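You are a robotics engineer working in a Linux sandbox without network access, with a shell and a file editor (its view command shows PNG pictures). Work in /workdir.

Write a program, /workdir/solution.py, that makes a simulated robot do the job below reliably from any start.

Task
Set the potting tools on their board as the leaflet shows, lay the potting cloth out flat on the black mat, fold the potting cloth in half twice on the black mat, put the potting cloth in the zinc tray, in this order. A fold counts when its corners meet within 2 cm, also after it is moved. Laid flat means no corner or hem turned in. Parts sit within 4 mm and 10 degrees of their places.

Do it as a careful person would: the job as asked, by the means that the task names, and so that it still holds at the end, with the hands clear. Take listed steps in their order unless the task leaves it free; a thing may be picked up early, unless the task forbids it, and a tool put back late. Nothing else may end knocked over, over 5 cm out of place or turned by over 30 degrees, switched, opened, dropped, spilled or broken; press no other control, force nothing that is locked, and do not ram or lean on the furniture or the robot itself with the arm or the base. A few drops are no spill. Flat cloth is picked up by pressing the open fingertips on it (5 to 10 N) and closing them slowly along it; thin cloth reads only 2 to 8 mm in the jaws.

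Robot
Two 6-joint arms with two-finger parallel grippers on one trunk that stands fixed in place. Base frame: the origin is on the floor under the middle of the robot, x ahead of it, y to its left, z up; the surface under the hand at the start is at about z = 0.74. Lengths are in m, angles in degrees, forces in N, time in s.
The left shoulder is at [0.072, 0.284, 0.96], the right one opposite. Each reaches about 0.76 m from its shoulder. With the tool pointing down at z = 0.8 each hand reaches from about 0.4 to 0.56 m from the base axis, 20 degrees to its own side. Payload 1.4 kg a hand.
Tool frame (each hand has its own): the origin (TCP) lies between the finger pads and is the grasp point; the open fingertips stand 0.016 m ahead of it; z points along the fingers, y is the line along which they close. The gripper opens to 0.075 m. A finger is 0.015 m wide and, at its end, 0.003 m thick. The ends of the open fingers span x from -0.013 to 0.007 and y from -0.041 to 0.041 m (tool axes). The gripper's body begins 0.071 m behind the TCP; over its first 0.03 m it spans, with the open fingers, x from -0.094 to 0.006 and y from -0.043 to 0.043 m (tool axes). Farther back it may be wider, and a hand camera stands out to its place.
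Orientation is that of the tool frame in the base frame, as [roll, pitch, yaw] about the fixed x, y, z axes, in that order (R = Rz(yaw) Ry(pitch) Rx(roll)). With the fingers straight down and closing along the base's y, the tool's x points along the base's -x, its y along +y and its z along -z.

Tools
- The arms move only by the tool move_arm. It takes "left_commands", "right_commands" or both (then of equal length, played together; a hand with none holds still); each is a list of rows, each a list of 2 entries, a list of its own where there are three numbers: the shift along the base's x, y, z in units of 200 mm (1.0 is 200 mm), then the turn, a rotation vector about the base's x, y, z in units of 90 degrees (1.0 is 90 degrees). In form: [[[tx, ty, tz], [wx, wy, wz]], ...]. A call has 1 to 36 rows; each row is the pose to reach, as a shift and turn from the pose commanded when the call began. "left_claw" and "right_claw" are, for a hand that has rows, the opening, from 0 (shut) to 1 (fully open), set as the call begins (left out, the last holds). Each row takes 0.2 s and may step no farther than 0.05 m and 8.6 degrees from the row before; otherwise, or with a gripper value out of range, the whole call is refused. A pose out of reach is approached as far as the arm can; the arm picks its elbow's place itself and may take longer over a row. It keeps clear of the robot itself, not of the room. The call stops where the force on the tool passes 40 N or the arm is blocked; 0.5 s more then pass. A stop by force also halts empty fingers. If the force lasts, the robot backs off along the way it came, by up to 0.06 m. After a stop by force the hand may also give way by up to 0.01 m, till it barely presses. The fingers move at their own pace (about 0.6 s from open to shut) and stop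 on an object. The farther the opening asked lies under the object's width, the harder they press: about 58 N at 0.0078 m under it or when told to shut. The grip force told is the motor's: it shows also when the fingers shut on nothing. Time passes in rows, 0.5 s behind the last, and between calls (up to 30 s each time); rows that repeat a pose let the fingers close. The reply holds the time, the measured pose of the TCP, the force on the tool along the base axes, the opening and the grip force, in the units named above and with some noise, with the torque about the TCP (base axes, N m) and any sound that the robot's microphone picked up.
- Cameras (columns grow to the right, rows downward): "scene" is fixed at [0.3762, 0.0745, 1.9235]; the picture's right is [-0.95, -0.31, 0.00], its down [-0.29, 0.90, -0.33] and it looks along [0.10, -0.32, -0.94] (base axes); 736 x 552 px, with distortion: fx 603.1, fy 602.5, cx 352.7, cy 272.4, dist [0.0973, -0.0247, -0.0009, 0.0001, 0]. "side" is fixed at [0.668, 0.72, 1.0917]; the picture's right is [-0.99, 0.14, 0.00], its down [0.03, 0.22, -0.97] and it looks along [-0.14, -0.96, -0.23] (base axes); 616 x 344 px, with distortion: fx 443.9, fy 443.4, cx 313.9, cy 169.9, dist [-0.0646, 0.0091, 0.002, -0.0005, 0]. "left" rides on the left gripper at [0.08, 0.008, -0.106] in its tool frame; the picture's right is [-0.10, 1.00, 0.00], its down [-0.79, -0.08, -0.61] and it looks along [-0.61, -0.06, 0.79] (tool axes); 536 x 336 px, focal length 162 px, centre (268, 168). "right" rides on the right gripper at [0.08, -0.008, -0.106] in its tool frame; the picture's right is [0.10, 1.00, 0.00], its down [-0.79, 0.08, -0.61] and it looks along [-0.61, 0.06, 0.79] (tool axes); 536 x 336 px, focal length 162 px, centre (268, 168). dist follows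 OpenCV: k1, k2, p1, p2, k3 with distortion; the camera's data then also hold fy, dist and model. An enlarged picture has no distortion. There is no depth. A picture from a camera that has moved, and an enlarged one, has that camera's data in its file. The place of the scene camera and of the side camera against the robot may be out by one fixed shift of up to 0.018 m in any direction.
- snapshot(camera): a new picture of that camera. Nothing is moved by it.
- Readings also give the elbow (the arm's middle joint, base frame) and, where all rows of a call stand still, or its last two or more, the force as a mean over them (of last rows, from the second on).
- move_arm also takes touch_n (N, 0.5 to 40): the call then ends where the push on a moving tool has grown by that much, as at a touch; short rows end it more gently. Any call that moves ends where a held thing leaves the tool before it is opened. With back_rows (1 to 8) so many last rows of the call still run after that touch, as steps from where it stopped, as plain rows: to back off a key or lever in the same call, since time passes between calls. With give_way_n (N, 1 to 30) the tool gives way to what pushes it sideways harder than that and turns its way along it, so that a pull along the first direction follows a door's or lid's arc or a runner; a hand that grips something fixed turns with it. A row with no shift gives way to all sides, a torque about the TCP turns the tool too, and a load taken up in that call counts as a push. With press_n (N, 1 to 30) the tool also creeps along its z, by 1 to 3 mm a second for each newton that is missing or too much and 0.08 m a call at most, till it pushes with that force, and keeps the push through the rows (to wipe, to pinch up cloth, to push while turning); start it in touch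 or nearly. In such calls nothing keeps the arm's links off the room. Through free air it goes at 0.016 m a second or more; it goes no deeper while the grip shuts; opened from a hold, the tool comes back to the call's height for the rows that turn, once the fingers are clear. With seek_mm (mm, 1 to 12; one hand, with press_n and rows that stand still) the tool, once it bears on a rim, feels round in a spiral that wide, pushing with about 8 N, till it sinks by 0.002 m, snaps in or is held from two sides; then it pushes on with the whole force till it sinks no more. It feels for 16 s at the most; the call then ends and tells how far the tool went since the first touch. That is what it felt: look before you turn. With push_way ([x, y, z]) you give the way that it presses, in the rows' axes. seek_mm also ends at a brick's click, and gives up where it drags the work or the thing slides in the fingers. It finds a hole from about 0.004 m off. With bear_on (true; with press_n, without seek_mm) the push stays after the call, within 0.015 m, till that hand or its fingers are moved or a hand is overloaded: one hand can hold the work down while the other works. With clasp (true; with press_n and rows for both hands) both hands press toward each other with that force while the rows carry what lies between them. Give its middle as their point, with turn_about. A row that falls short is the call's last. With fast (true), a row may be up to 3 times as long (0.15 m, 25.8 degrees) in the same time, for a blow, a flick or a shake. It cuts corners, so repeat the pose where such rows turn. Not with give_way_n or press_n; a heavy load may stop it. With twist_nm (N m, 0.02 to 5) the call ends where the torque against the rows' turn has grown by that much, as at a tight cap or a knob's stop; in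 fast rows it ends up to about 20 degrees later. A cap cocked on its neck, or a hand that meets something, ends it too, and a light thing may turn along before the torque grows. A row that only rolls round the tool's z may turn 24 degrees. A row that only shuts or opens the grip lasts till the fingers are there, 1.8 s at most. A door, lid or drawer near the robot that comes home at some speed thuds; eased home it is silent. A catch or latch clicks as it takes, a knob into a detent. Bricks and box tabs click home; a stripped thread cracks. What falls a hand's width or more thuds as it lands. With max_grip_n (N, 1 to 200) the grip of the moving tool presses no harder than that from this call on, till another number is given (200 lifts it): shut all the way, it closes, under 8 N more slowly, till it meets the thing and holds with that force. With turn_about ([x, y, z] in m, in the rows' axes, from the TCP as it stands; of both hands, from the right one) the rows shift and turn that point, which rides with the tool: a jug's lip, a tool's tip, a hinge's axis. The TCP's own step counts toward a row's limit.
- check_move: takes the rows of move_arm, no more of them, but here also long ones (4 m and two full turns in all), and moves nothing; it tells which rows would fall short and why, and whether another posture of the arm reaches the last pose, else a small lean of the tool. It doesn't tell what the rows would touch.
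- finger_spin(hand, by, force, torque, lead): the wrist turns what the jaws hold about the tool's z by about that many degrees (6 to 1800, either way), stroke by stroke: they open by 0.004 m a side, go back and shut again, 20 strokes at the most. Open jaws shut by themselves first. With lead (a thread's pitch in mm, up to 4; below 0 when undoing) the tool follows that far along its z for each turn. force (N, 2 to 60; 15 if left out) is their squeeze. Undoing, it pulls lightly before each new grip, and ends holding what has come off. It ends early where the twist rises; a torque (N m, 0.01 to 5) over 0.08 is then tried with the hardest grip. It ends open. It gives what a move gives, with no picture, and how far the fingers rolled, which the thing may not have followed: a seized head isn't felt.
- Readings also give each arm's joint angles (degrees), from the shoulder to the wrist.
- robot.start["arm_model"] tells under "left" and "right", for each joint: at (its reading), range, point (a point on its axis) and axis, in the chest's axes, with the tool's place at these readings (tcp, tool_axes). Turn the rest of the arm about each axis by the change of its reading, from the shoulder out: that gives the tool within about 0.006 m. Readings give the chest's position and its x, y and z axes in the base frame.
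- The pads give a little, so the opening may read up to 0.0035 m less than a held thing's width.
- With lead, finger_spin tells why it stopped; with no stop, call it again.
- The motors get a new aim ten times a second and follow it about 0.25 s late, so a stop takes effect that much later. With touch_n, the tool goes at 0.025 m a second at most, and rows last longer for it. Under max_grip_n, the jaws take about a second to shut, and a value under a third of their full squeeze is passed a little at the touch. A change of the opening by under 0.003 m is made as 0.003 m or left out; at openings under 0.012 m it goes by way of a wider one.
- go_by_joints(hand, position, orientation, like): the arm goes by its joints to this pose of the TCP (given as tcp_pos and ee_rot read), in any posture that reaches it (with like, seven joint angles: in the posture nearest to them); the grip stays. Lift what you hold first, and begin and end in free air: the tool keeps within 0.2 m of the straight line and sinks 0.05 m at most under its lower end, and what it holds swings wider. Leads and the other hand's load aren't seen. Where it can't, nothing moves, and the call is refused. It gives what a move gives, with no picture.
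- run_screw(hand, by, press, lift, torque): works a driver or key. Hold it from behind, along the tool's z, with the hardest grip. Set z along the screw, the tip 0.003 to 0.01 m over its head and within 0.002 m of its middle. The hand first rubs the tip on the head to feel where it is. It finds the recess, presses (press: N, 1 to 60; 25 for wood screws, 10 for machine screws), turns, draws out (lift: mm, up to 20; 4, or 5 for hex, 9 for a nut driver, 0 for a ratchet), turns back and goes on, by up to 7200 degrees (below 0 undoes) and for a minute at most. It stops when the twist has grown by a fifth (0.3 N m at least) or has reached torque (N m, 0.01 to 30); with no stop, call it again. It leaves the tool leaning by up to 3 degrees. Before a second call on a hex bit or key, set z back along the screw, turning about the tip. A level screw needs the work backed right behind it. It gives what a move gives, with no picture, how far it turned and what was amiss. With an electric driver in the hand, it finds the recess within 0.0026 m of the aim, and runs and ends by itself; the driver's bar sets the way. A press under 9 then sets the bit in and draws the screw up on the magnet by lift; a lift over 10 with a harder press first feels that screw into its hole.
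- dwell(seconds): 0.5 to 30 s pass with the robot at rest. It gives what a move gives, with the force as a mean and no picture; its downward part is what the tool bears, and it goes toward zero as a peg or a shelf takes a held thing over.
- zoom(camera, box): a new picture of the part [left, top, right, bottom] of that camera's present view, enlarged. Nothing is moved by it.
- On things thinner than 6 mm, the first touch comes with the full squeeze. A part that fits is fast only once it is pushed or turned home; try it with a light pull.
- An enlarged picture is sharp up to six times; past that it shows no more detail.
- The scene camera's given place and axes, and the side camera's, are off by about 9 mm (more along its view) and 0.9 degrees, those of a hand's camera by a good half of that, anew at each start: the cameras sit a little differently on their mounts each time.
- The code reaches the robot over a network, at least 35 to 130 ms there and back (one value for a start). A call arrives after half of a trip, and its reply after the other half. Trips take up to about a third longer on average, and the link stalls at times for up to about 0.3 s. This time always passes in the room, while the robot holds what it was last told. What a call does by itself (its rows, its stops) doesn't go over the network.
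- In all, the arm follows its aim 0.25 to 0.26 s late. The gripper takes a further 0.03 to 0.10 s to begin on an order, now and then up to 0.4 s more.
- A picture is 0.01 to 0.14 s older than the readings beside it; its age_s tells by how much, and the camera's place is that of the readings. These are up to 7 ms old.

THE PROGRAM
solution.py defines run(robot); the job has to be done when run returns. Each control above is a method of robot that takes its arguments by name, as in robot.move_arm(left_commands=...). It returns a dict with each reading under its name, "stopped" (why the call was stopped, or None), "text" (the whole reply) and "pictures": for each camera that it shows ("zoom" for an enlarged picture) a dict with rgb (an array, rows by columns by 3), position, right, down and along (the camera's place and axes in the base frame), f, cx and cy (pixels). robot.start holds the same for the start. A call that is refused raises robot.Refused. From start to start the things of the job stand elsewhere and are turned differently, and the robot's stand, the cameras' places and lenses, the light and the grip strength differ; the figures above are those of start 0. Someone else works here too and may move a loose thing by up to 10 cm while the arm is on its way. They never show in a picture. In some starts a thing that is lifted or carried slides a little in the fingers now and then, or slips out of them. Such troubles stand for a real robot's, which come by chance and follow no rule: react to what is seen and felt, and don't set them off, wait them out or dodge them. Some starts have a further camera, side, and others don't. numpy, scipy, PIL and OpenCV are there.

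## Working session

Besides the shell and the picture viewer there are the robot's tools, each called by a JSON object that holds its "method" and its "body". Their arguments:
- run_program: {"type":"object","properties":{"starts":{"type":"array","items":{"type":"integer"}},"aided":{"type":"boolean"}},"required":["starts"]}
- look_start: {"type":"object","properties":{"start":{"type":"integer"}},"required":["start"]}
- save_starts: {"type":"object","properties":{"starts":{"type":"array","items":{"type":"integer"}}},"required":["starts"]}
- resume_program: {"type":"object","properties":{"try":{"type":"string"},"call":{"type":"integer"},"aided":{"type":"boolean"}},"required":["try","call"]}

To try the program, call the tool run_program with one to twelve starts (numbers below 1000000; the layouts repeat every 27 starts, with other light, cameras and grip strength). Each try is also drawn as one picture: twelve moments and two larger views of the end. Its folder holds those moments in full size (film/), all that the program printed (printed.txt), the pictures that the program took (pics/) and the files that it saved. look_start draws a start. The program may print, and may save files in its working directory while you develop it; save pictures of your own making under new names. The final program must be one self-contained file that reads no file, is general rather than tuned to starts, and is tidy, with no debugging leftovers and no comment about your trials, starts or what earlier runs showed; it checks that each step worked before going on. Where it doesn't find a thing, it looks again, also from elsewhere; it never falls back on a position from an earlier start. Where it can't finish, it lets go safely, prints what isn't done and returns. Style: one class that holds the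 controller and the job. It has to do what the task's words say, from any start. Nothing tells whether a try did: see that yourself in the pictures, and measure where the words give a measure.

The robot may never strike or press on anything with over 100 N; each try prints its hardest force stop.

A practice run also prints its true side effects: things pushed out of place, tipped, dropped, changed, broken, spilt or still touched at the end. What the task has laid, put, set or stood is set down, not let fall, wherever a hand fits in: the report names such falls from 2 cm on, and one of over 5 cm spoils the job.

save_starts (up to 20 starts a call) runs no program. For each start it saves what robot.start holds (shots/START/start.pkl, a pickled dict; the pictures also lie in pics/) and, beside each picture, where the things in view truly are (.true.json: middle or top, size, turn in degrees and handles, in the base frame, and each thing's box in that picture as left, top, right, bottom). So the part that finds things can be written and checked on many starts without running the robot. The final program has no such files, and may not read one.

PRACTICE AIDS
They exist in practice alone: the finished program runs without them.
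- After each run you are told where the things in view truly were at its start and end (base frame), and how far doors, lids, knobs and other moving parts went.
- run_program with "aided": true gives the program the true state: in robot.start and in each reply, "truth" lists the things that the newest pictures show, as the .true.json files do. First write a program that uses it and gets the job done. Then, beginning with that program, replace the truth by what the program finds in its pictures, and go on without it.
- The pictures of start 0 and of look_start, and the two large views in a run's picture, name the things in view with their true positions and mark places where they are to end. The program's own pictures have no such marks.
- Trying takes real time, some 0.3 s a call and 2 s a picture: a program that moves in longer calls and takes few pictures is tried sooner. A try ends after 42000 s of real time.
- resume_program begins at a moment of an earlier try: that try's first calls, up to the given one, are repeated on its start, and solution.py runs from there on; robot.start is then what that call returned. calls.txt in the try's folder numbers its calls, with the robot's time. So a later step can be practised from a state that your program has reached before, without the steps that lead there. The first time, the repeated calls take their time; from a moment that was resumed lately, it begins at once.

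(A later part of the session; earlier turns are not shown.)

```bash
cd /workdir && PYTHONPATH=. python tmp/e1.py && cat > tmp/e2.py <<'EOF'
from ed import *
q='src/q_fold.py';p='src/p_cloth.py'
sub(p,'''"""Maps of the places round the mat: how unfit each is for the cloth, and the room that a hand and a hem have there."""''','''"""Maps of the places round the mat: how unfit each is for the cloth, the room that a hand and a hem have, and the way to the table's edge."""''')
sub(p,'''        return NS(origin=grid[0, :2], cost=cost.reshape(121, 121), room=room.reshape(121, 121), free=free.reshape(121, 121))
''','''        cost, room, free, front = np.reshape([cost, room, free, front], (4, 121, 121))
        return NS(origin=grid[0, :2], cost=cost, room=room, free=free, front=front)
''')
sub(p,'''        trail = shape[-13:] - [drag, 0]
''','''        trail, bunched = shape[-13:] - [drag, 0], np.interp(span, [0.25, 0.33], [0.09, 0.02])
''')
sub(p,'''                                   + 12 * np.maximum(0.03 - map_value(ground, ground.room, ends[h]), 0))''','''                                   + 12 * np.maximum(0.03 - map_value(ground, ground.room, ends[h]), 0)
                                   + 8 * np.maximum(bunched - map_value(ground, ground.front, ends[h]), 0))''')
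EOF
PYTHONPATH=. python tmp/e2.py; python vv.py 4 400 runs/091_start179/v_02[2-5]*; grep -n "   lay\|stretch\|ROUND" runs/091_start173/dev.txt | cut -c1-200 | head -30; cat t107.py | head -60; cat t130.py
```

```text
213:ROUND 000_round share 0.18 {'right': '0.4', 'left': '0.2'} open 0.18 tshort [316, 271, 221, 148] z [11, 1, 1, 6] t 875 n 566
223:   stretch 0.147 -> 0.177 0.148 0.0062 0.0032
225:   lay way 180 cost 0.07 12.6 drag 0.07 len 0.39 [array([0.22 , 0.067]), array([ 0.22 , -0.063])]
229:ROUND 001_round share 0.20 {'left': '0.9', 'right': '0.0'} open 0.21 tshort [305, 170, 194, 249] z [0, 1, 1, 17] t 959 n 611
238:   stretch 0.150 -> 0.270 0.232 0.0024 0.0078
240:   lay way 180 cost 0.08 12.1 drag 0.07 len 0.38 [array([0.213, 0.136]), array([ 0.212, -0.072])]
# tow feasibility for all layouts after making room
exec(open('mock.py').read());VERB=False
def room(j):
    j.homes={'board':j.board,'tray':j.tray}
    for _ in range(3):
        p=j.plan_board_aside()
        if p is None: break
        j.board=shifted(j.board,p.by)
    j.poses={it.name:j.board@it.seat for it in KIT}
    def drag(by): j.tray=shifted(j.tray,by)
    j.drag_tray=drag;j.clear_tray();del j.drag_tray
def laid_out(i):
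    j,t=mock_job(i);f='tmp/room_%d.pkl'%i
    if os.path.exists(f): j.board,j.tray,j.homes=pickle.load(open(f,'rb'));j.poses={it.name:j.board@it.seat for it in KIT}
    else: room(j);pickle.dump((j.board,j.tray,j.homes),open(f,'wb'))
    return j
import os
if __name__=='__main__':
  for i in map(int,sys.argv[1:]):
    j=laid_out(i);to=j.to_tray();o=[]
    for d in (-.07,.08):
      m=j.mat[:2,3]+d*to
      for chir in (1,-1):
        apex=m+.135*to;along=-direction(heading(to)+chir*math.pi/4);back=-direction(heading(to)-chir*math.pi/4);p=apex+.01*back+.03*along;by=j.tray[:2,3]-m
        t0=time.time();pl=j.plan_tow(p,lift_to(back,0.),by+.015*to);o.append('%.1f%s tilt %.2f>%.2f %.0fs'%(pl.cost,pl.hand[0],pl.run/.025,math.atan2(pl.plans[pl.hand][-1][:2,2]@back,-pl.plans[pl.hand][-1][2,2]),time.time()-t0) if pl.cost<50 else 'inf')
    print(i,'tray',j.tray[:2,3].round(2),'dist %.2f'%norm(j.tray[:2,3]-j.mat[:2,3]),'end %.2f'%norm(p+by+.015*to-SHOULDER['right'][:2]),o,flush=True)
# planning-only run of folds and strip steering over layouts
exec(open('t115.py').read().split('\nif __name__')[0])
def synth(j,C):
    grid=plan_points(j.mat[:2,3],.36);n=len(grid);m=cv2.fillPoly(np.zeros((n,n),np.uint8),[np.round((C-grid[0,0])/PLAN_STEP).astype(np.int32)],1)
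    tones=np.dstack([.2*m,-.3*m,4.5+0*m]).astype(np.float32);return cloth_view(grid[0,0],tones,np.zeros((n,n),bool))
def ready(i,seed=0):
    j=jittered(i,seed);j.poses={x.name:j.board@x.seat for x in KIT};j.heap=[]
    def drag(by,*a): j.tray=shifted(j.tray,by)
    j.drag_tray=drag;j.clear_tray();return j
def rect(mid,way,a,b): return np.array([mid+way*a*x+across(way)*b*y for x,y in ((1,1),(-1,1),(-1,-1),(1,-1))])
def dev_strip(*a): pass
def one(i,seed):
    j=ready(i,seed);rng=np.random.default_rng(seed+i)
    C=j.best_square(rect(j.mat[:2,3],direction(heading(j.mat[:,0])+rng.normal(0,.1)),HALF_SIDE,HALF_SIDE))+rng.normal(0,.01,2);v=synth(j,C)
    g=j.crease_grips(v,hem_corners(v),range(4),[HEM_INSET]*4)
    if not g: return 'NO GRIP'
    bad=direction(rng.uniform(0,6.3));P=j.plan_folds(g,FIRST_FOLD,lambda w:.9*(w@bad<0)-.2*w@j.to_tray())
    if not P: return 'NO FOLD'
    p=P[0];S=NS(T=flat_pose(*p.middle,0,heading(p.way)),n=[]);base=lift_to(rect(np.zeros(2),np.r_[1.,0],HALF_SIDE/2,HALF_SIDE),0.)
    j.cloth_in_sight=lambda:synth(j,apply(S.T,base)[:,:2])
    def stroke(hand,T,by,gap,swing):
        pt=apply(inverse(S.T),apply(T,FINGERTIP)*[1,1,0]);mx,my,sw=towed(pt[:2],(lift_to(by*rng.uniform(.85,1),0.)@S.T[:3,:3])[:2]);S.T=S.T@flat_pose(mx,my,0,sw*rng.uniform(.85,1.1))
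        S.n.append('%s%.0f'%(hand[0],norm(by)*1e3));S.front=min(getattr(S,'front',1),apply(inverse(j.table_frame())@S.T,base)[:,0].min()+MAT_HALF[0])
    j.stroke=stroke;t0=time.time();r=j.arrange_strip(p.way);s='f1 %.1f way %d: %s front %.0f (%.0fs)'%(p.cost,np.degrees(heading(p.way)),' '.join(S.n),getattr(S,'front',0)*1e3,time.time()-t0)
    if not r: return s+' NO STRIP'
    Q=j.second_folds(*r);return s+(' f2 %.1f way %d'%(Q[0].cost,np.degrees(heading(Q[0].way))) if Q else ' NO FOLD2')
if __name__=='__main__':
  for i in eval(sys.argv[1]):
    for seed in eval(sys.argv[2]): print(i,seed,one(i,seed),flush=True)
```

View /workdir/tmp/m.png

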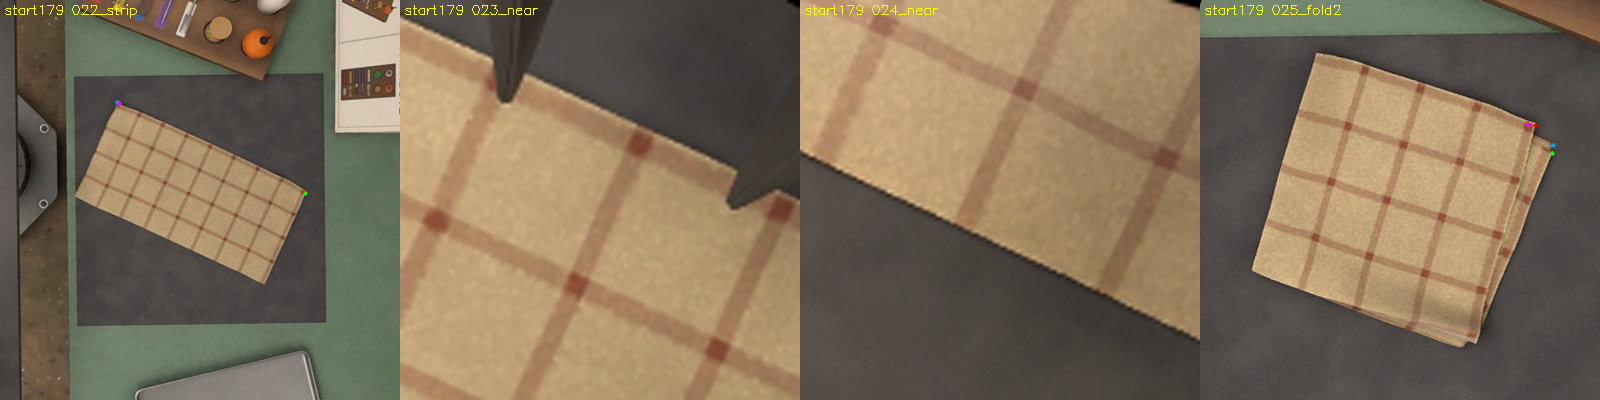

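```bash
cd /workdir && cat > t165.py <<'EOF'
exec(open('t107.py').read().split("if __name__")[0])
for i in (0,3,6,8,11,13,15,20):
    j=laid_out(i);G=j.ground_costs();s=[]
    for width in (0.,.15,.23,.28,.33,.36):
        if width==0: o=j.lay_options(['left'],0.,[(0.0, 0.03), (0.34, 0.14)],.07);L=.36
        else:
            L=float(np.interp(width, [0.2, 0.3, 0.37, 0.43], [0.39, 0.33, 0.315, 0.29]))
            o=j.lay_options(HANDS,width,[(-0.02, width / 2 + 0.02), (L, min(width / 2 + 0.05, HALF_SIDE))],.07,.32<width<.38)
        t=[]
        for side in ((0,) if width==0 else (1,-1)):
            b=next(x for x in o if x.side==side)
            t.append('%d c%.2f f%d'%(np.degrees(heading(b.way)),b.cost,1e3*min(map_value(G,G.front,e[None])[0] for e in b.ends.values())))
        s.append('%.2f: '%width+' / '.join(t))
    print(i,j.mat[:2,3].round(2),' | '.join(s))
EOF
python t165.py
```

```text
0 [ 0.38 -0.31] 0.00: 35 c0.42 f215 | 0.15: 25 c0.59 f229 / -165 c0.59 f102 | 0.23: 25 c0.53 f215 / -165 c0.71 f102 | 0.28: 35 c0.39 f166 / -175 c0.54 f60 | 0.33: 45 c0.26 f109 / -175 c0.32 f39 | 0.36: 45 c0.20 f81 / -175 c0.30 f24
3 [0.39 0.15] 0.00: -130 c0.03 f107 | 0.15: -30 c0.25 f417 / 180 c0.22 f97 | 0.23: 0 c0.22 f477 / 180 c0.24 f97 | 0.28: 0 c0.12 f437 / 170 c0.16 f67 | 0.33: 0 c0.01 f427 / 170 c0.13 f67 | 0.36: 0 c0.01 f427 / 180 c0.12 f107
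6 [0.38 0.31] 0.00: -85 c0.09 f95 | 0.15: -25 c0.89 f215 / 145 c0.56 f145 | 0.23: -45 c0.86 f116 / 145 c0.47 f130 | 0.28: -45 c0.35 f116 / 145 c0.39 f102 | 0.33: -45 c0.15 f95 / 155 c0.28 f74 | 0.36: -45 c0.15 f74 / 155 c0.28 f53
8 [0.38 0.24] 0.00: -75 c0.06 f95 | 0.15: -25 c0.35 f244 / 155 c0.31 f123 | 0.23: -55 c0.40 f102 / 135 c0.31 f173 | 0.28: -45 c0.29 f123 / 125 c0.28 f166 | 0.33: -45 c0.17 f102 / 155 c0.25 f74 | 0.36: -45 c0.18 f74 / 155 c0.24 f46
11 [0.44 0.1 ] 0.00: -120 c0.02 f117 | 0.15: -50 c0.22 f307 / 130 c0.31 f87 | 0.23: -10 c0.17 f427 / 180 c0.28 f87 | 0.28: 0 c0.04 f427 / 180 c0.07 f67 | 0.33: 0 c0.00 f417 / 180 c0.01 f57 | 0.36: 0 c0.00 f417 / 180 c0.01 f57
13 [0.44 0.  ] 0.00: -90 c0.01 f217 | 0.15: 10 c0.27 f437 / 120 c0.42 f87 | 0.23: 0 c0.13 f467 / 180 c0.27 f87 | 0.28: 0 c0.02 f427 / 180 c0.05 f67 | 0.33: 0 c0.00 f417 / 180 c0.00 f57 | 0.36: 0 c0.00 f417 / 180 c0.00 f57
15 [0.49 0.15] 0.00: -130 c0.03 f106 | 0.15: -30 c0.32 f356 / 120 c0.43 f96 | 0.23: -10 c0.25 f386 / 170 c0.58 f76 | 0.28: -10 c0.17 f386 / 180 c0.17 f66 | 0.33: -10 c0.07 f376 / 180 c0.00 f46 | 0.36: 0 c0.08 f406 / 180 c0.00 f56
20 [ 0.39 -0.05] 0.00: 120 c0.00 f137 | 0.15: 49 c0.23 f327 / 180 c0.25 f97 | 0.23: 0 c0.23 f477 / 180 c0.24 f97 | 0.28: 0 c0.09 f437 / 180 c0.07 f67 | 0.33: 0 c0.00 f427 / -170 c0.06 f67 | 0.36: 0 c0.00 f427 / -170 c0.06 f67
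```

```bash
cd /workdir && cat > t166.py <<'EOF'
exec(open('t107.py').read().split("if __name__")[0])
import sys
LOG=[]
def log(*a): LOG.append(a)
def dev_hang(j): pass
_interp=np.interp
for M in (0.02,0.07,0.09):
  def interp(x,xp,fp,*a,**k): return _interp(x,xp,[M,0.02] if list(np.ravel(fp)[:3])==[0.09,0.02] else fp,*a,**k)
  np.interp=interp
  for i in (0,3,6,13,15,20):
    s=[]
    for width in (.16,.23):
      for body in (1,-1):
        j=laid_out(i);j.robot.width=.002;m=j.mat[:2,3]*[1,.6]
        pts={h:m+SIDE[h]*np.r_[0,.075] for h in HANDS}
        P,c=j.pinch_pair(pts,dict.fromkeys(HANDS,math.pi/2),PINCH_GAP,.2)
        for h in HANDS: j.travel(h,P[h],0.0)
        j.stretch=lambda l:width;j.holds_cloth=lambda h:True;LOG.clear()
        r=j.lay_from_both_hands(NS(middle=m+np.r_[.06*body,0]),{h:NS(spot=pts[h],pose=P[h]) for h in HANDS},False)
        l=[a for a in LOG if a[0]=='   lay']
        s.append('%s %s d%.2f x%.2f'%(l[0][1],l[0][2][5:],l[0][4],min(e[0] for e in l[0][-1])) if l else 'NONE')
    print(M,i,' | '.join(s),flush=True)
EOF
time python t166.py
```

```text
0.02 0 way -165 0.61 18.8 d0.04 x0.21 | way -165 0.61 19.3 d0.04 x0.21 | way -175 0.70 14.3 d0.04 x0.21 | way -175 0.70 14.8 d0.04 x0.21
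0.02 3 way 180 0.11 12.1 d0.07 x0.22 | way -30 0.26 8.1 d0.00 x0.56 | way 170 0.19 10.7 d0.07 x0.21 | way 0 0.22 9.3 d0.04 x0.62
0.02 6 way 155 0.57 17.7 d0.07 x0.21 | way 155 0.57 18.3 d0.07 x0.21 | way 145 0.47 17.1 d0.07 x0.21 | way -55 1.02 18.2 d0.00 x0.45
0.02 13 way 180 0.09 12.1 d0.07 x0.23 | way 10 0.26 7.6 d0.04 x0.63 | way -170 0.07 10.5 d0.07 x0.23 | way 0 0.13 8.8 d0.07 x0.66
0.02 15 way 150 0.24 15.1 d0.07 x0.28 | way -30 0.35 9.7 d0.07 x0.60 | way 170 0.17 11.8 d0.07 x0.27 | way -10 0.25 6.8 d0.07 x0.64
0.02 20 way 180 0.15 12.7 d0.07 x0.22 | way 40 0.24 7.2 d0.00 x0.50 | way 170 0.14 11.6 d0.07 x0.21 | way 0 0.23 10.8 d0.04 x0.62
0.07 0 way -165 0.61 18.8 d0.04 x0.21 | way -165 0.61 19.3 d0.04 x0.21 | way -165 0.71 19.2 d0.07 x0.21 | way -165 0.71 19.3 d0.07 x0.21
0.07 3 way 180 0.11 12.1 d0.07 x0.22 | way -30 0.26 8.1 d0.00 x0.56 | way 180 0.19 10.3 d0.07 x0.23 | way 0 0.22 9.3 d0.04 x0.62
0.07 6 way 155 0.57 17.7 d0.07 x0.21 | way 155 0.57 18.3 d0.07 x0.21 | way 145 0.47 17.1 d0.07 x0.21 | way -55 1.02 18.2 d0.00 x0.45
0.07 13 way 180 0.24 14.3 d0.07 x0.27 | way 10 0.26 7.6 d0.04 x0.63 | way 180 0.15 12.0 d0.07 x0.28 | way 0 0.13 8.8 d0.07 x0.66
0.07 15 way 140 0.41 15.8 d0.04 x0.32 | way -30 0.35 9.7 d0.07 x0.60 | way 180 0.39 11.3 d0.04 x0.32 | way -10 0.25 6.8 d0.07 x0.64
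0.07 20 way 180 0.15 12.7 d0.07 x0.22 | way 40 0.24 7.2 d0.00 x0.50 | way 180 0.16 10.6 d0.07 x0.23 | way 0 0.23 10.8 d0.04 x0.62
0.09 0 way -165 0.61 18.8 d0.04 x0.21 | way -165 0.61 19.3 d0.04 x0.21 | way -165 0.71 19.2 d0.07 x0.21 | way -165 0.71 19.3 d0.07 x0.21
0.09 3 way 180 0.22 13.2 d0.07 x0.24 | way -30 0.26 8.1 d0.00 x0.56 | way 180 0.24 11.5 d0.07 x0.25 | way 0 0.22 9.3 d0.04 x0.62
0.09 6 way 155 0.57 17.7 d0.07 x0.21 | way -55 1.33 19.4 d0.00 x0.43 | way 145 0.47 17.1 d0.07 x0.21 | way -55 1.02 18.2 d0.00 x0.45
0.09 13 way 180 0.44 13.1 d0.04 x0.29 | way 10 0.26 7.6 d0.04 x0.63 | way 180 0.27 13.0 d0.07 x0.29 | way 0 0.13 8.8 d0.07 x0.66
0.09 15 way 120 0.46 18.1 d0.07 x0.34 | way -30 0.35 9.7 d0.07 x0.60 | way 170 0.58 12.9 d0.04 x0.32 | way -10 0.25 6.8 d0.07 x0.64
0.09 20 way 180 0.25 13.8 d0.07 x0.24 | way 40 0.24 7.2 d0.00 x0.50 | way 180 0.24 12.4 d0.07 x0.25 | way 0 0.23 10.8 d0.04 x0.62
real	1m43.873s
user	1m41.855s
sys	0m1.320s
```

```bash
cd /workdir && cat > tmp/e3.py <<'EOF'
from ed import *
q='src/q_fold.py';p='src/p_cloth.py'
sub(p,'[0.25, 0.33], [0.09, 0.02]','[0.25, 0.33], [0.07, 0.02]')
sub(p,'''        for _ in self.spreads:
''','''        while self.reading["clock"] < PATIENCE:
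''')
sub(p,'''            if view is None:
                continue
            overhang''','''            if view is None:
                break
            overhang''')
sub('src/g_arms.py','self.ground, self.heap, self.homes, self.spreads = None, [], {}, iter(range(45))','self.ground, self.heap, self.homes = None, [], {}')
sub('src/e_cloth_vision.py','FLAT_FLAW = 0.007\n','FLAT_FLAW = 0.007\n# The time on the clock after which the cloth is not spread anew.\nPATIENCE = 3300\n')
EOF
PYTHONPATH=. python tmp/e3.py; grep -n "spreads" src/* exp/*.py t144.py | cut -c1-200; sed -n 1,270p src/k_items.py
```

```text
exp/plib.py:58:    d=pickle.load(open(f,'rb'));j=PottingJob.__new__(PottingJob);vars(j).update(d);j.robot=Counted(robot);j.reading=robot.start;j.aim_lost=dict.fromkeys(HANDS,True);j.parking=getattr(j,
t144.py:17:show(P);j.spreads=iter(range(3));print('redo',j.lay_flat())
t144.py:18:show(P,j.tray[:2,3]);j.spreads=iter(range(3));print('redo tray',j.lay_flat())
t144.py:19:show('runs/088_start108/v_013_smooth.pkl');j.spreads=iter(range(4));j.robot.width=.002;print('tucked',j.lay_flat())

    # ------------------------------------------------------------ finding the potting tools

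    def floor_under(self, points):
        inside = [distance_to(solid(T, (*half, 1.0)), points) < 0 for T, half in ((self.board, BOARD_HALF), (self.tray, TRAY_HALF))]
        return np.select(inside, [BOARD_Z, TRAY_Z], MAT_Z - 0.001)

    def hidden_by_items(self, cam, board):
        mask = cam.covered.astype(np.uint8)
        for item in KIT:
            for part in item.parts if item.name in self.poses else ():
                paint_hull(mask, cam, apply(board @ item.seat if item.name in self.seated else self.poses[item.name], part.points))
        return cv2.dilate(mask, np.ones((5, 5), np.uint8))

    def fit_board(self, cam, board, spread=(1e-5, 1e-5, 0.03, 0.01, 0.01, 1e-5), reaches=(6, 3, 2), about=np.eye(4)):
        """Fits the board's pose to a picture; the spread is of its turn and shift about a place on it."""
        hidden = self.hidden_by_items(cam, board)

        def moved(v):
            return nudged(board @ about, v) @ inverse(about)

        fit = fit_outlines(lambda v: [(cam, moved(v), lambda: board_edges(cam, moved(v)), hidden)], spread, reaches, tolerance=1.3)
        fit.pose = moved(fit.v)
        return fit

    def track_furniture(self, cam, ours=False):
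        """Follows the board and the tray in a scene picture; where someone else has put them is their place from then on."""
        before, fit = {"board": self.board, "tray": self.tray}, self.fit_board(cam, self.board)
        if ours or fit.share < 0.75:
            board = find_board(cam, [colour for colour in TAGS if any(name.startswith(colour) for name in self.seated)])[0]
            fit = fit if board is None else max(fit, self.fit_board(cam, board), key=lambda f: f.good * f.share)
        log('   board share %.2f' % fit.share, np.round((fit.pose - self.board)[:2, 3] * 1e3, 1))  # DEV
        self.board = fit.pose
        self.poses.update({item.name: self.board @ item.seat for item in KIT if item.name in self.seated})
        self.tray = find_tray(cam, self.tray)[0]
        if norm(self.tray - before["tray"]) > 0.003: log('   tray moved', np.round((self.tray - before["tray"])[:2, 3] * 1e3, 1))  # DEV
        for name, T in before.items():
            shift = (getattr(self, name) - T)[:3, 3]
            self.homes[name] = shifted(self.homes.get(name, T), shift * (norm(shift) > 0.035 and not ours))
        self.choose_parking()

    def map_ground(self, cam):
        """Maps how far each place round the mat lies from anything but bare mat or table, and boxes the heaped cloth."""
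        grid = box_grid(self.mat[:2, 3], (0.6, 0.6), 0.01, MAT_Z)
        pixels = project(cam, grid).reshape(121, 121, 2)
        on_mat = (distance_to(solid(self.mat, (*MAT_HALF + 0.01, 1.0)), grid) < 0).reshape(121, 121)
        bare = np.maximum(sample(likeness(cam, "mat+zinc"), pixels) * on_mat, sample(likeness(cam, "table"), pixels)) > 0.4
        free = [distance_to(s, grid + 0.008 * UP) > 0.004 for parts in self.item_solids().values() for s in parts]
        free += [self.floor_under(grid) < MAT_Z, apply(inverse(self.table_frame()), grid)[:, 0] < 0.27]
        bare = ndimage.binary_closing(bare) & np.all(free, 0).reshape(121, 121)
        self.ground = NS(origin=grid[0, :2], room=ndimage.distance_transform_edt(bare) * 0.01)
        view, self.heap = self.look_at_cloth(), []
        if view is not None:
            middle, size, angle = cv2.minAreaRect(view.outline.astype(np.float32))
            self.heap = [solid(flat_pose(*middle, MAT_Z, math.radians(angle)), (*np.maximum(np.array(size) / 2 - inset, 0), height), 0.04)
                         for inset, height in ((0.04, 0.04), (0.07, 0.075))]

    def search_area(self, middle, camera):
        """An enlarged picture round a place, without the look-alikes on leaflet and tags, and the places in it."""
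        places = box_grid(middle, (0.2, 0.2), 0.004)
        places[:, 2] = self.floor_under(places)
        cam = self.zoom_on(camera, box_corners([*middle, TABLE_Z + 0.06], [0.21, 0.21, 0.06]))
        mask, leaflet = cam.covered.astype(np.uint8), self.furniture()["leaflet"][0]
        paint_hull(mask, cam, apply(leaflet.T, box_corners([0, 0, 0], leaflet.half * [0.3, 0.9, 0.8])))
        for y in TAGS.values():
            paint_hull(mask, cam, apply(self.board, box_corners([TAG_X, y, 0], [*TAG_HALF + 0.002, 0])))
        rim = np.min([distance_to(s, places) for s in self.furniture()["tray"]], 0)
        return cover(cam, mask), places[(np.abs(apply(inverse(self.table_frame()), places)[:, 0] - 0.1) < 0.35) & (rim > 0.013)]

    def locate(self, item, areas, camera="scene"):
        """Seeks an item where it last was, else all over the table; areas holds the pictures taken so far."""
        def area(middle):
            key = tuple(middle[:2].round(3))
            areas[key] = areas.get(key) or self.search_area(middle[:2], camera)
            return areas[key]

        seen = item.name in self.poses and stands(self.poses[item.name])
        known = self.poses.pop(item.name, pose(self.first_seen.get("squeeze bottle", self.tray)[:3, :3], self.tray[:3, 3]))
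        first = {TRAY_Z: self.tray, BOARD_Z: self.board}.get(float(self.floor_under(known[:3, 3])), known)[:3, 3]
        best = seek_item(area(first)[0], item, box_grid(known[:2, 3], (0.008, 0.008), 0.004, known[2, 3] - item.rest), known) if seen else None
        if best and (best.quality < .6 or norm((best.pose - known)[:3, 3]) > .004): log('   stay', item.name, '%.2f' % best.quality, np.round((best.pose - known)[:3, 3] * 1e3), round(math.degrees(wrap(heading(best.pose[:, 0]) - heading(known[:, 0])))), dev_miss(self, item, best.pose))  # DEV
        if best is None or best.quality < (0.3 + 0.2 * item.upright if item.name in self.seated else 1.0 if item.name in self.handled else 0.47):
            tiles = apply(self.table_frame(), box_grid((0.1, 0), (0.15, 0.72), 0.33))
            pixels, size = self.pixels_of(camera, tiles)
            tiles = tiles[(np.abs(pixels / size - 0.5) < 0.65).all(1)]
            taken = [s for name, parts in self.item_solids().items() for s in parts if name in areas["found"] | self.seated]
            taken += [solid(P, (0, 0, 1), 0.02) for name, P in self.decoys if name == item.name]
            for middle in [first, *sorted(tiles, key=lambda p: norm(p - known[:3, 3]))]:
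                cam, places = area(middle)
                places = places[np.min([distance_to(s, places) for s in taken] + [np.ones(len(places))], 0) > 0.006]
                best = better(best, seek_item(cam, item, places, known))
                if item.upright and item.name in self.handled:
                    best = better(best, seek_item(cam, item, places, known, toppled=True))
                log('   seek', item.name, best and '%.2f %s' % (best.quality, stands(best.pose)), dev_miss(self, item, best and best.pose)); dev_area(self, cam, item, places, best)  # DEV
                if best and best.quality > 0.56:
                    break
            if best is None or best.quality < 0.42:
                self.decoys = [d for d in self.decoys if d[0] != item.name]
                return
        if item.upright and stands(best.pose) and item.name in self.first_seen:
            best.pose = flat_pose(*best.pose[:3, 3], heading(known[:, 0]))
        self.poses[item.name] = best.pose
        self.first_seen.setdefault(item.name, best.pose)
        areas["found"].add(item.name)

    def look_around(self, item):
        """Seeks an item that the scene camera does not show with the cameras of the hands."""
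        for hand in self.lookouts():
            self.locate(item, {"found": set(self.poses)}, hand)
            if item.name in self.poses:
                break
        self.park()

    def review(self, items=KIT):
        """Looks over the whole table: board, tray, free ground, and which items are in their seats."""
        self.park()
        cam = self.picture("scene")
        self.track_furniture(cam)
        areas = {"found": set()}
        for item in sorted(items, key=lambda item: {"grey": 0, "pale": 2}.get(item.parts[0].colour, 1)):
            if item.name not in self.poses or shown(cam, apply(self.poses[item.name], item.parts[0].points)) > 0.7:
                self.locate(item, areas)
            shift, twist = pose_change(self.board @ item.seat, self.poses.get(item.name, self.tray))
            if norm(shift) < (0.01 if item.name in self.seated else 0.003) and norm(twist) < 0.14 and item.name not in self.rolls:
                self.seated.add(item.name)
                self.poses[item.name] = self.board @ item.seat
            else:
                self.seated.discard(item.name)
        self.map_ground(cam)

    def look_at_item(self, hand, item, P):
        """An item's pose as a hand's camera sees it near where it is expected, or None; and the picture."""
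        for reach, least in ((0.005, 0.34), (0.014, 0.24)):
            cam = self.zoom_on(hand, apply(P, item.bulk)[:, None] + box_corners([0, 0, 0], 3 * reach + 0.003))
            fit = spot_item(cam, item, P, [0.004, 0.004, 0.002 if item.upright and stands(P) else 9 * reach, reach, reach, 0.002])
            log('   look', hand, '%.2f %.2f' % (fit.quality, fit.share), np.round((fit.pose - P)[:3, 3] * 1e3, 1), dev_miss(self, item, fit.pose)); dev_pic(self, 'look', cam, item, fit.pose)  # DEV
            if fit.quality > (0.45 if item.parts[0].colour == "pale" else least):
                return nudged(P, fit.v * [0, 0, 1, 1, 1, 1]), cam
        return None, cam

    def check_roll(self, hand, item, P, cam):
        """Notes by how many eighths the tool in a picture lies rolled over; in doubt the hand looks from both sides as well."""
        if item.upright or not item.blade.parts or item.name not in self.handled:
            return self.rolls.pop(item.name, None)
        scores, here = roll_scores(cam, item, P), self.where(hand)
        if self.rolls.pop(item.name, None) is not None or scores[1:7].max() > 0.97 * scores[0]:
            views = np.array([P @ rolled(angle) @ inverse(P) @ here for angle in (0.55, -0.55)])
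            for T in views[self.pose_quality(hand, views, item.opening)[1] > 0.01]:
                self.follow({hand: [T]}, 0.03, still=3)
                seen, cam = self.look_at_item(hand, item, P)
                scores += 0.0 if seen is None else roll_scores(cam, item, seen)
                self.follow({hand: [here]}, 0.03, still=0)
            if scores.max() > 1.18 * scores[0]:
                self.rolls[item.name] = item.eighths[scores.argmax()]
            log('   roll', self.rolls.get(item.name), np.round(scores * 100), dev_miss(self, item, P))  # DEV
        return None

    def look_in_hand(self, hand, item, grasp):
        """The tool's pose in the frame of the item that it holds, which may have slid in the fingers."""
        T = self.where(hand)
        P, closing = T @ inverse(grasp), unit(T[:3, 1] * [1, 1, 0])
        cam = develop(self.zoom_on(hand, apply(P, item.bulk)[:, None] + box_corners([0, 0, 0], 0.014)), self.gains[hand])
        axes = np.array([np.cross(closing, UP), closing, UP]).T
        near, far = (spot_item(cam, squashed(item, grasp[:3, 1], self.gap(hand)), P, [0.005, tilt, 0.008, slide, 0.0007, drop], axes)
                     for tilt, slide, drop in ((0.07, 0.003, 0.005), (0.25, 0.009, 0.009)))
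        fit = far if far.quality > near.quality + 0.08 else near
        if fit is far: log('   wider %.2f %.2f' % (near.quality, far.quality))  # DEV
        log('   in hand %.2f %.2f' % (fit.quality, fit.share), np.round(pose_change(P, fit.pose) @ axes * [[1e3], [57.3]], 1).tolist(), dev_miss(self, item, fit.pose)); dev_pic(self, 'held', cam, item, fit.pose)  # DEV
        self.poses[item.name] = fit.pose if fit.quality > 0.36 else P
        return inverse(self.poses[item.name]) @ T

    def look_at_seat(self, hand, item):
        """The pose of an item's seat as a hand's camera sees it, or None if the board is not where it was."""
        cam = self.picture(hand)
        fit = self.fit_board(cam, self.board, [0.008, 0.008, 0.015, 0.005, 0.005, 0.003], (10, 6, 3, 2), item.seat)
        log('   seat %.2f %d' % (fit.share, fit.good), np.round(fit.v * np.repeat([57.3, 1e3], 3), 1), 'sd', np.round(np.sqrt(np.diag(fit.covariance))[3:] * 1e3, 1)); dev_pic(self, 'board', cam, item, fit.pose)  # DEV
        return fit.pose @ item.seat if fit.share > 0.45 else None

    def check_seat(self, hand, item, least):
        """Counts an item as seated if a hand's camera shows it in its seat at least this clearly."""
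        seat = self.look_at_seat(hand, item)
        if seat is None:
            return
        cam = self.zoom_on(hand, apply(seat, item.bulk)[:, None] + box_corners([0, 0, 0], 0.015))
        fit = spot_item(cam, item, seat, [0.02, 0.02, 0.002 if item.upright else 0.03, 0.004, 0.004, 0.0015])
        miss = pose_change(seat, fit.pose)
        log('   sits %.2f %.2f' % (fit.quality, fit.share), np.round(miss @ seat[:3, :3] * [[1e3], [57.3]], 1).tolist(), dev_seat(self, item)); dev_pic(self, 'sits', cam, item, fit.pose)  # DEV
        if item.upright and fit.quality > least:
            self.handled.discard(item.name)
        if fit.quality < least or norm(miss[0, :2]) > (0.0048 if item.upright else 0.0038) or miss[0, 2] > 0.004 or norm(miss[1]) > 0.12:
            return
        self.check_roll(hand, item, fit.pose, cam)
        if item.name not in self.rolls:
            self.seated.add(item.name)

    # ------------------------------------------------------------ planning a tool's way

    def eased(self, hand, T, most=0.42):
        """Tool poses that lean outward, about the TCP, as little as brings them well within reach."""
        out = T[:, :3, 3] - SHOULDER[hand]
        axes = np.cross(out, UP) / np.linalg.norm(out[:, :2], axis=1, keepdims=True)
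        options = np.tile(T, (5, 1, 1, 1))
        for option, lean in zip(options, np.linspace(0, most, 5)):
            option[:, :3, :3] = Rotation.from_rotvec(lean * axes).as_matrix() @ T[:, :3, :3]
        ease = np.minimum(self.angles_for(hand, options)[1], 0.2) - 0.02 * np.arange(5)[:, None]
        return options[ease.argmax(0), np.arange(len(T))]

    def hover_over(self, hand, T):
        """Where a hand waits before it goes down to tool poses."""
        return self.eased(hand, (pose(p=0.05 * UP) @ T @ STAND_OFF).reshape(-1, 4, 4)).reshape(T.shape)

    def access_cost(self, hand, item, places, grasps):
        """What it costs a hand to come to an item and to leave it, for item poses that stand on one level."""
        T, floor = places @ grasps, self.floor_under(places[0, :3, 3])
        lifted = self.eased(hand, pose(p=0.04 * UP) @ T, item.sway)
        stations = np.concatenate([T, T @ blend(np.eye(4), STAND_OFF, 0.5), T @ STAND_OFF, self.hover_over(hand, T), lifted])
        slack, room = self.pose_quality(hand, stations, item.opening, (item.name, "table", OTHER[hand], "board" * int(floor == BOARD_Z)))
        slack, room = slack.reshape(5, -1).min(0), room.reshape(5, -1).min(0)
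        room = np.minimum(room, lowest(T, item.opening, 0.025) - floor - 0.004)
        reach = np.linalg.norm(T[:, :2, 3] - SHOULDER[hand][:2], axis=1)
        return ((1.5 if item.upright else 5) * (1 + T[:, 2, 2]) + 4 * np.maximum(reach - 0.5, 0) + 5 * np.maximum(0.25 - slack, 0)
                + 100 * np.maximum(0.02 - room, 0) + 50 * ((slack < 0.03) | (room < 0.001)))

    def best_places(self, hand, item, places, costs, grasps):
        """For each grasp, the least cost of access to one of an item's poses, with that pose's own cost; and that pose."""
        cost = self.access_cost(hand, item, np.repeat(places, len(grasps), 0), np.tile(grasps, (len(places), 1, 1)))
        cost = cost.reshape(-1, len(grasps)) + costs[:, None]
        return cost.min(0), places[cost.argmin(0)]

    def best_tilts(self, hand, item, P, grasps, dislike=12):
        """For each grasp, the cost of access to an item's pose, and that pose rolled as suits the hand best."""
        return self.best_places(hand, item, P @ item.tilts, dislike * item.tilts[:, 2, 1] ** 2, grasps)

    def plan_lift(self, hand, item, A, B, grasp):
        """Tool poses that swing an item from over one pose to over another, round or over what stands between; and their cost."""
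        out = np.array([A, B])[:, :2, 3] - SHOULDER[hand][:2]
        bearing, radius = np.arctan2(out[:, 1], out[:, 0]), np.linalg.norm(out, axis=1)
        spin = np.diff(bearing + wrap(np.array([heading((P @ grasp)[:, 1]) for P in (A, B)]) - math.pi / 2 - bearing))[0]
        s = np.pad(np.linspace(0, 1, 2 + int(max(norm(out[1] - out[0]) / 0.035, abs(spin) / 0.2))), 3, "edge")
        turns = np.array([pose(turn(spin * x * UP)) @ blend(A, pose(turn(-spin * UP)) @ B, x) for x in s])

        def tools(steps, detours):
            P, at = turns[steps], np.interp(s[steps], (0, 1), bearing)
            xy = SHOULDER[hand][:2] + ((np.interp(s[steps], (0, 1), radius) + detours[:, 0]) * [np.cos(at), np.sin(at)]).T
            P[:, :3, 3] = lift_to(xy, LIFT_Z + item.rest + detours[:, 1])
            return self.eased(hand, P @ grasp, item.sway), np.linalg.norm(xy[:, None] - SHOULDER[hand][:2] - out, axis=2).min(1)

        for detours in (DETOURS[:1], DETOURS):
            T, from_end = tools(np.repeat(np.arange(len(s)), len(detours)), np.tile(detours, (len(s), 1)))
            slack, room = self.pose_quality(hand, T, item.width, (item.name, OTHER[hand]), balls_at(apply(inverse(grasp), item.bulk), 0.002))
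            wanted = np.minimum(0.004 + 0.3 * from_end, 0.018)
            costs = (np.maximum(0.15 - slack, 0) + 60 * np.maximum(wanted - room, 0) + 50 * (room < 0.4 * wanted)).reshape(len(s), -1)
            if costs.sum() < 0.1:
                break
        route, cost = cheapest_route(costs + np.maximum(detours[:, 1], -30 * detours[:, 1]), detours)
        chosen = ndimage.gaussian_filter1d(detours[route], 0.6, axis=0)
        chosen[[0, -1]] = detours[route][[0, -1]]
        moves = np.r_[True, (np.abs(np.diff(np.column_stack([s, chosen]), axis=0)) > 1e-3).any(1)]
        return list(tools(np.nonzero(moves)[0], chosen[moves])[0]), cost

    def relay_places(self, item, tip):
        """Poses at which an item, so tipped, can be set down on free ground, and their costs."""
        spots = lift_to(self.ground.origin + 0.01 * np.argwhere(self.ground.room[::3, ::3] > 0.035) * 3, MAT_Z + item.rest)
        spots = spots[np.max([np.linalg.norm(spots - SHOULDER[h], axis=1) for h in HANDS], 0) < 0.72]
        S = level_poses(spots, np.radians(np.arange(0, 360, 20)))
        room = map_value(self.ground, self.ground.room, placed(S @ tip, item.bulk[::3])).min(1, initial=1)
        return S[room > 0.015], 25 * np.maximum(0.06 - room[room > 0.015], 0)

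    def easiest_grasps(self, hand, S, grasps, ends, costs):
        """For each of the poses, which grasp looks easiest between there and its end pose, and a rough cost of that."""
```

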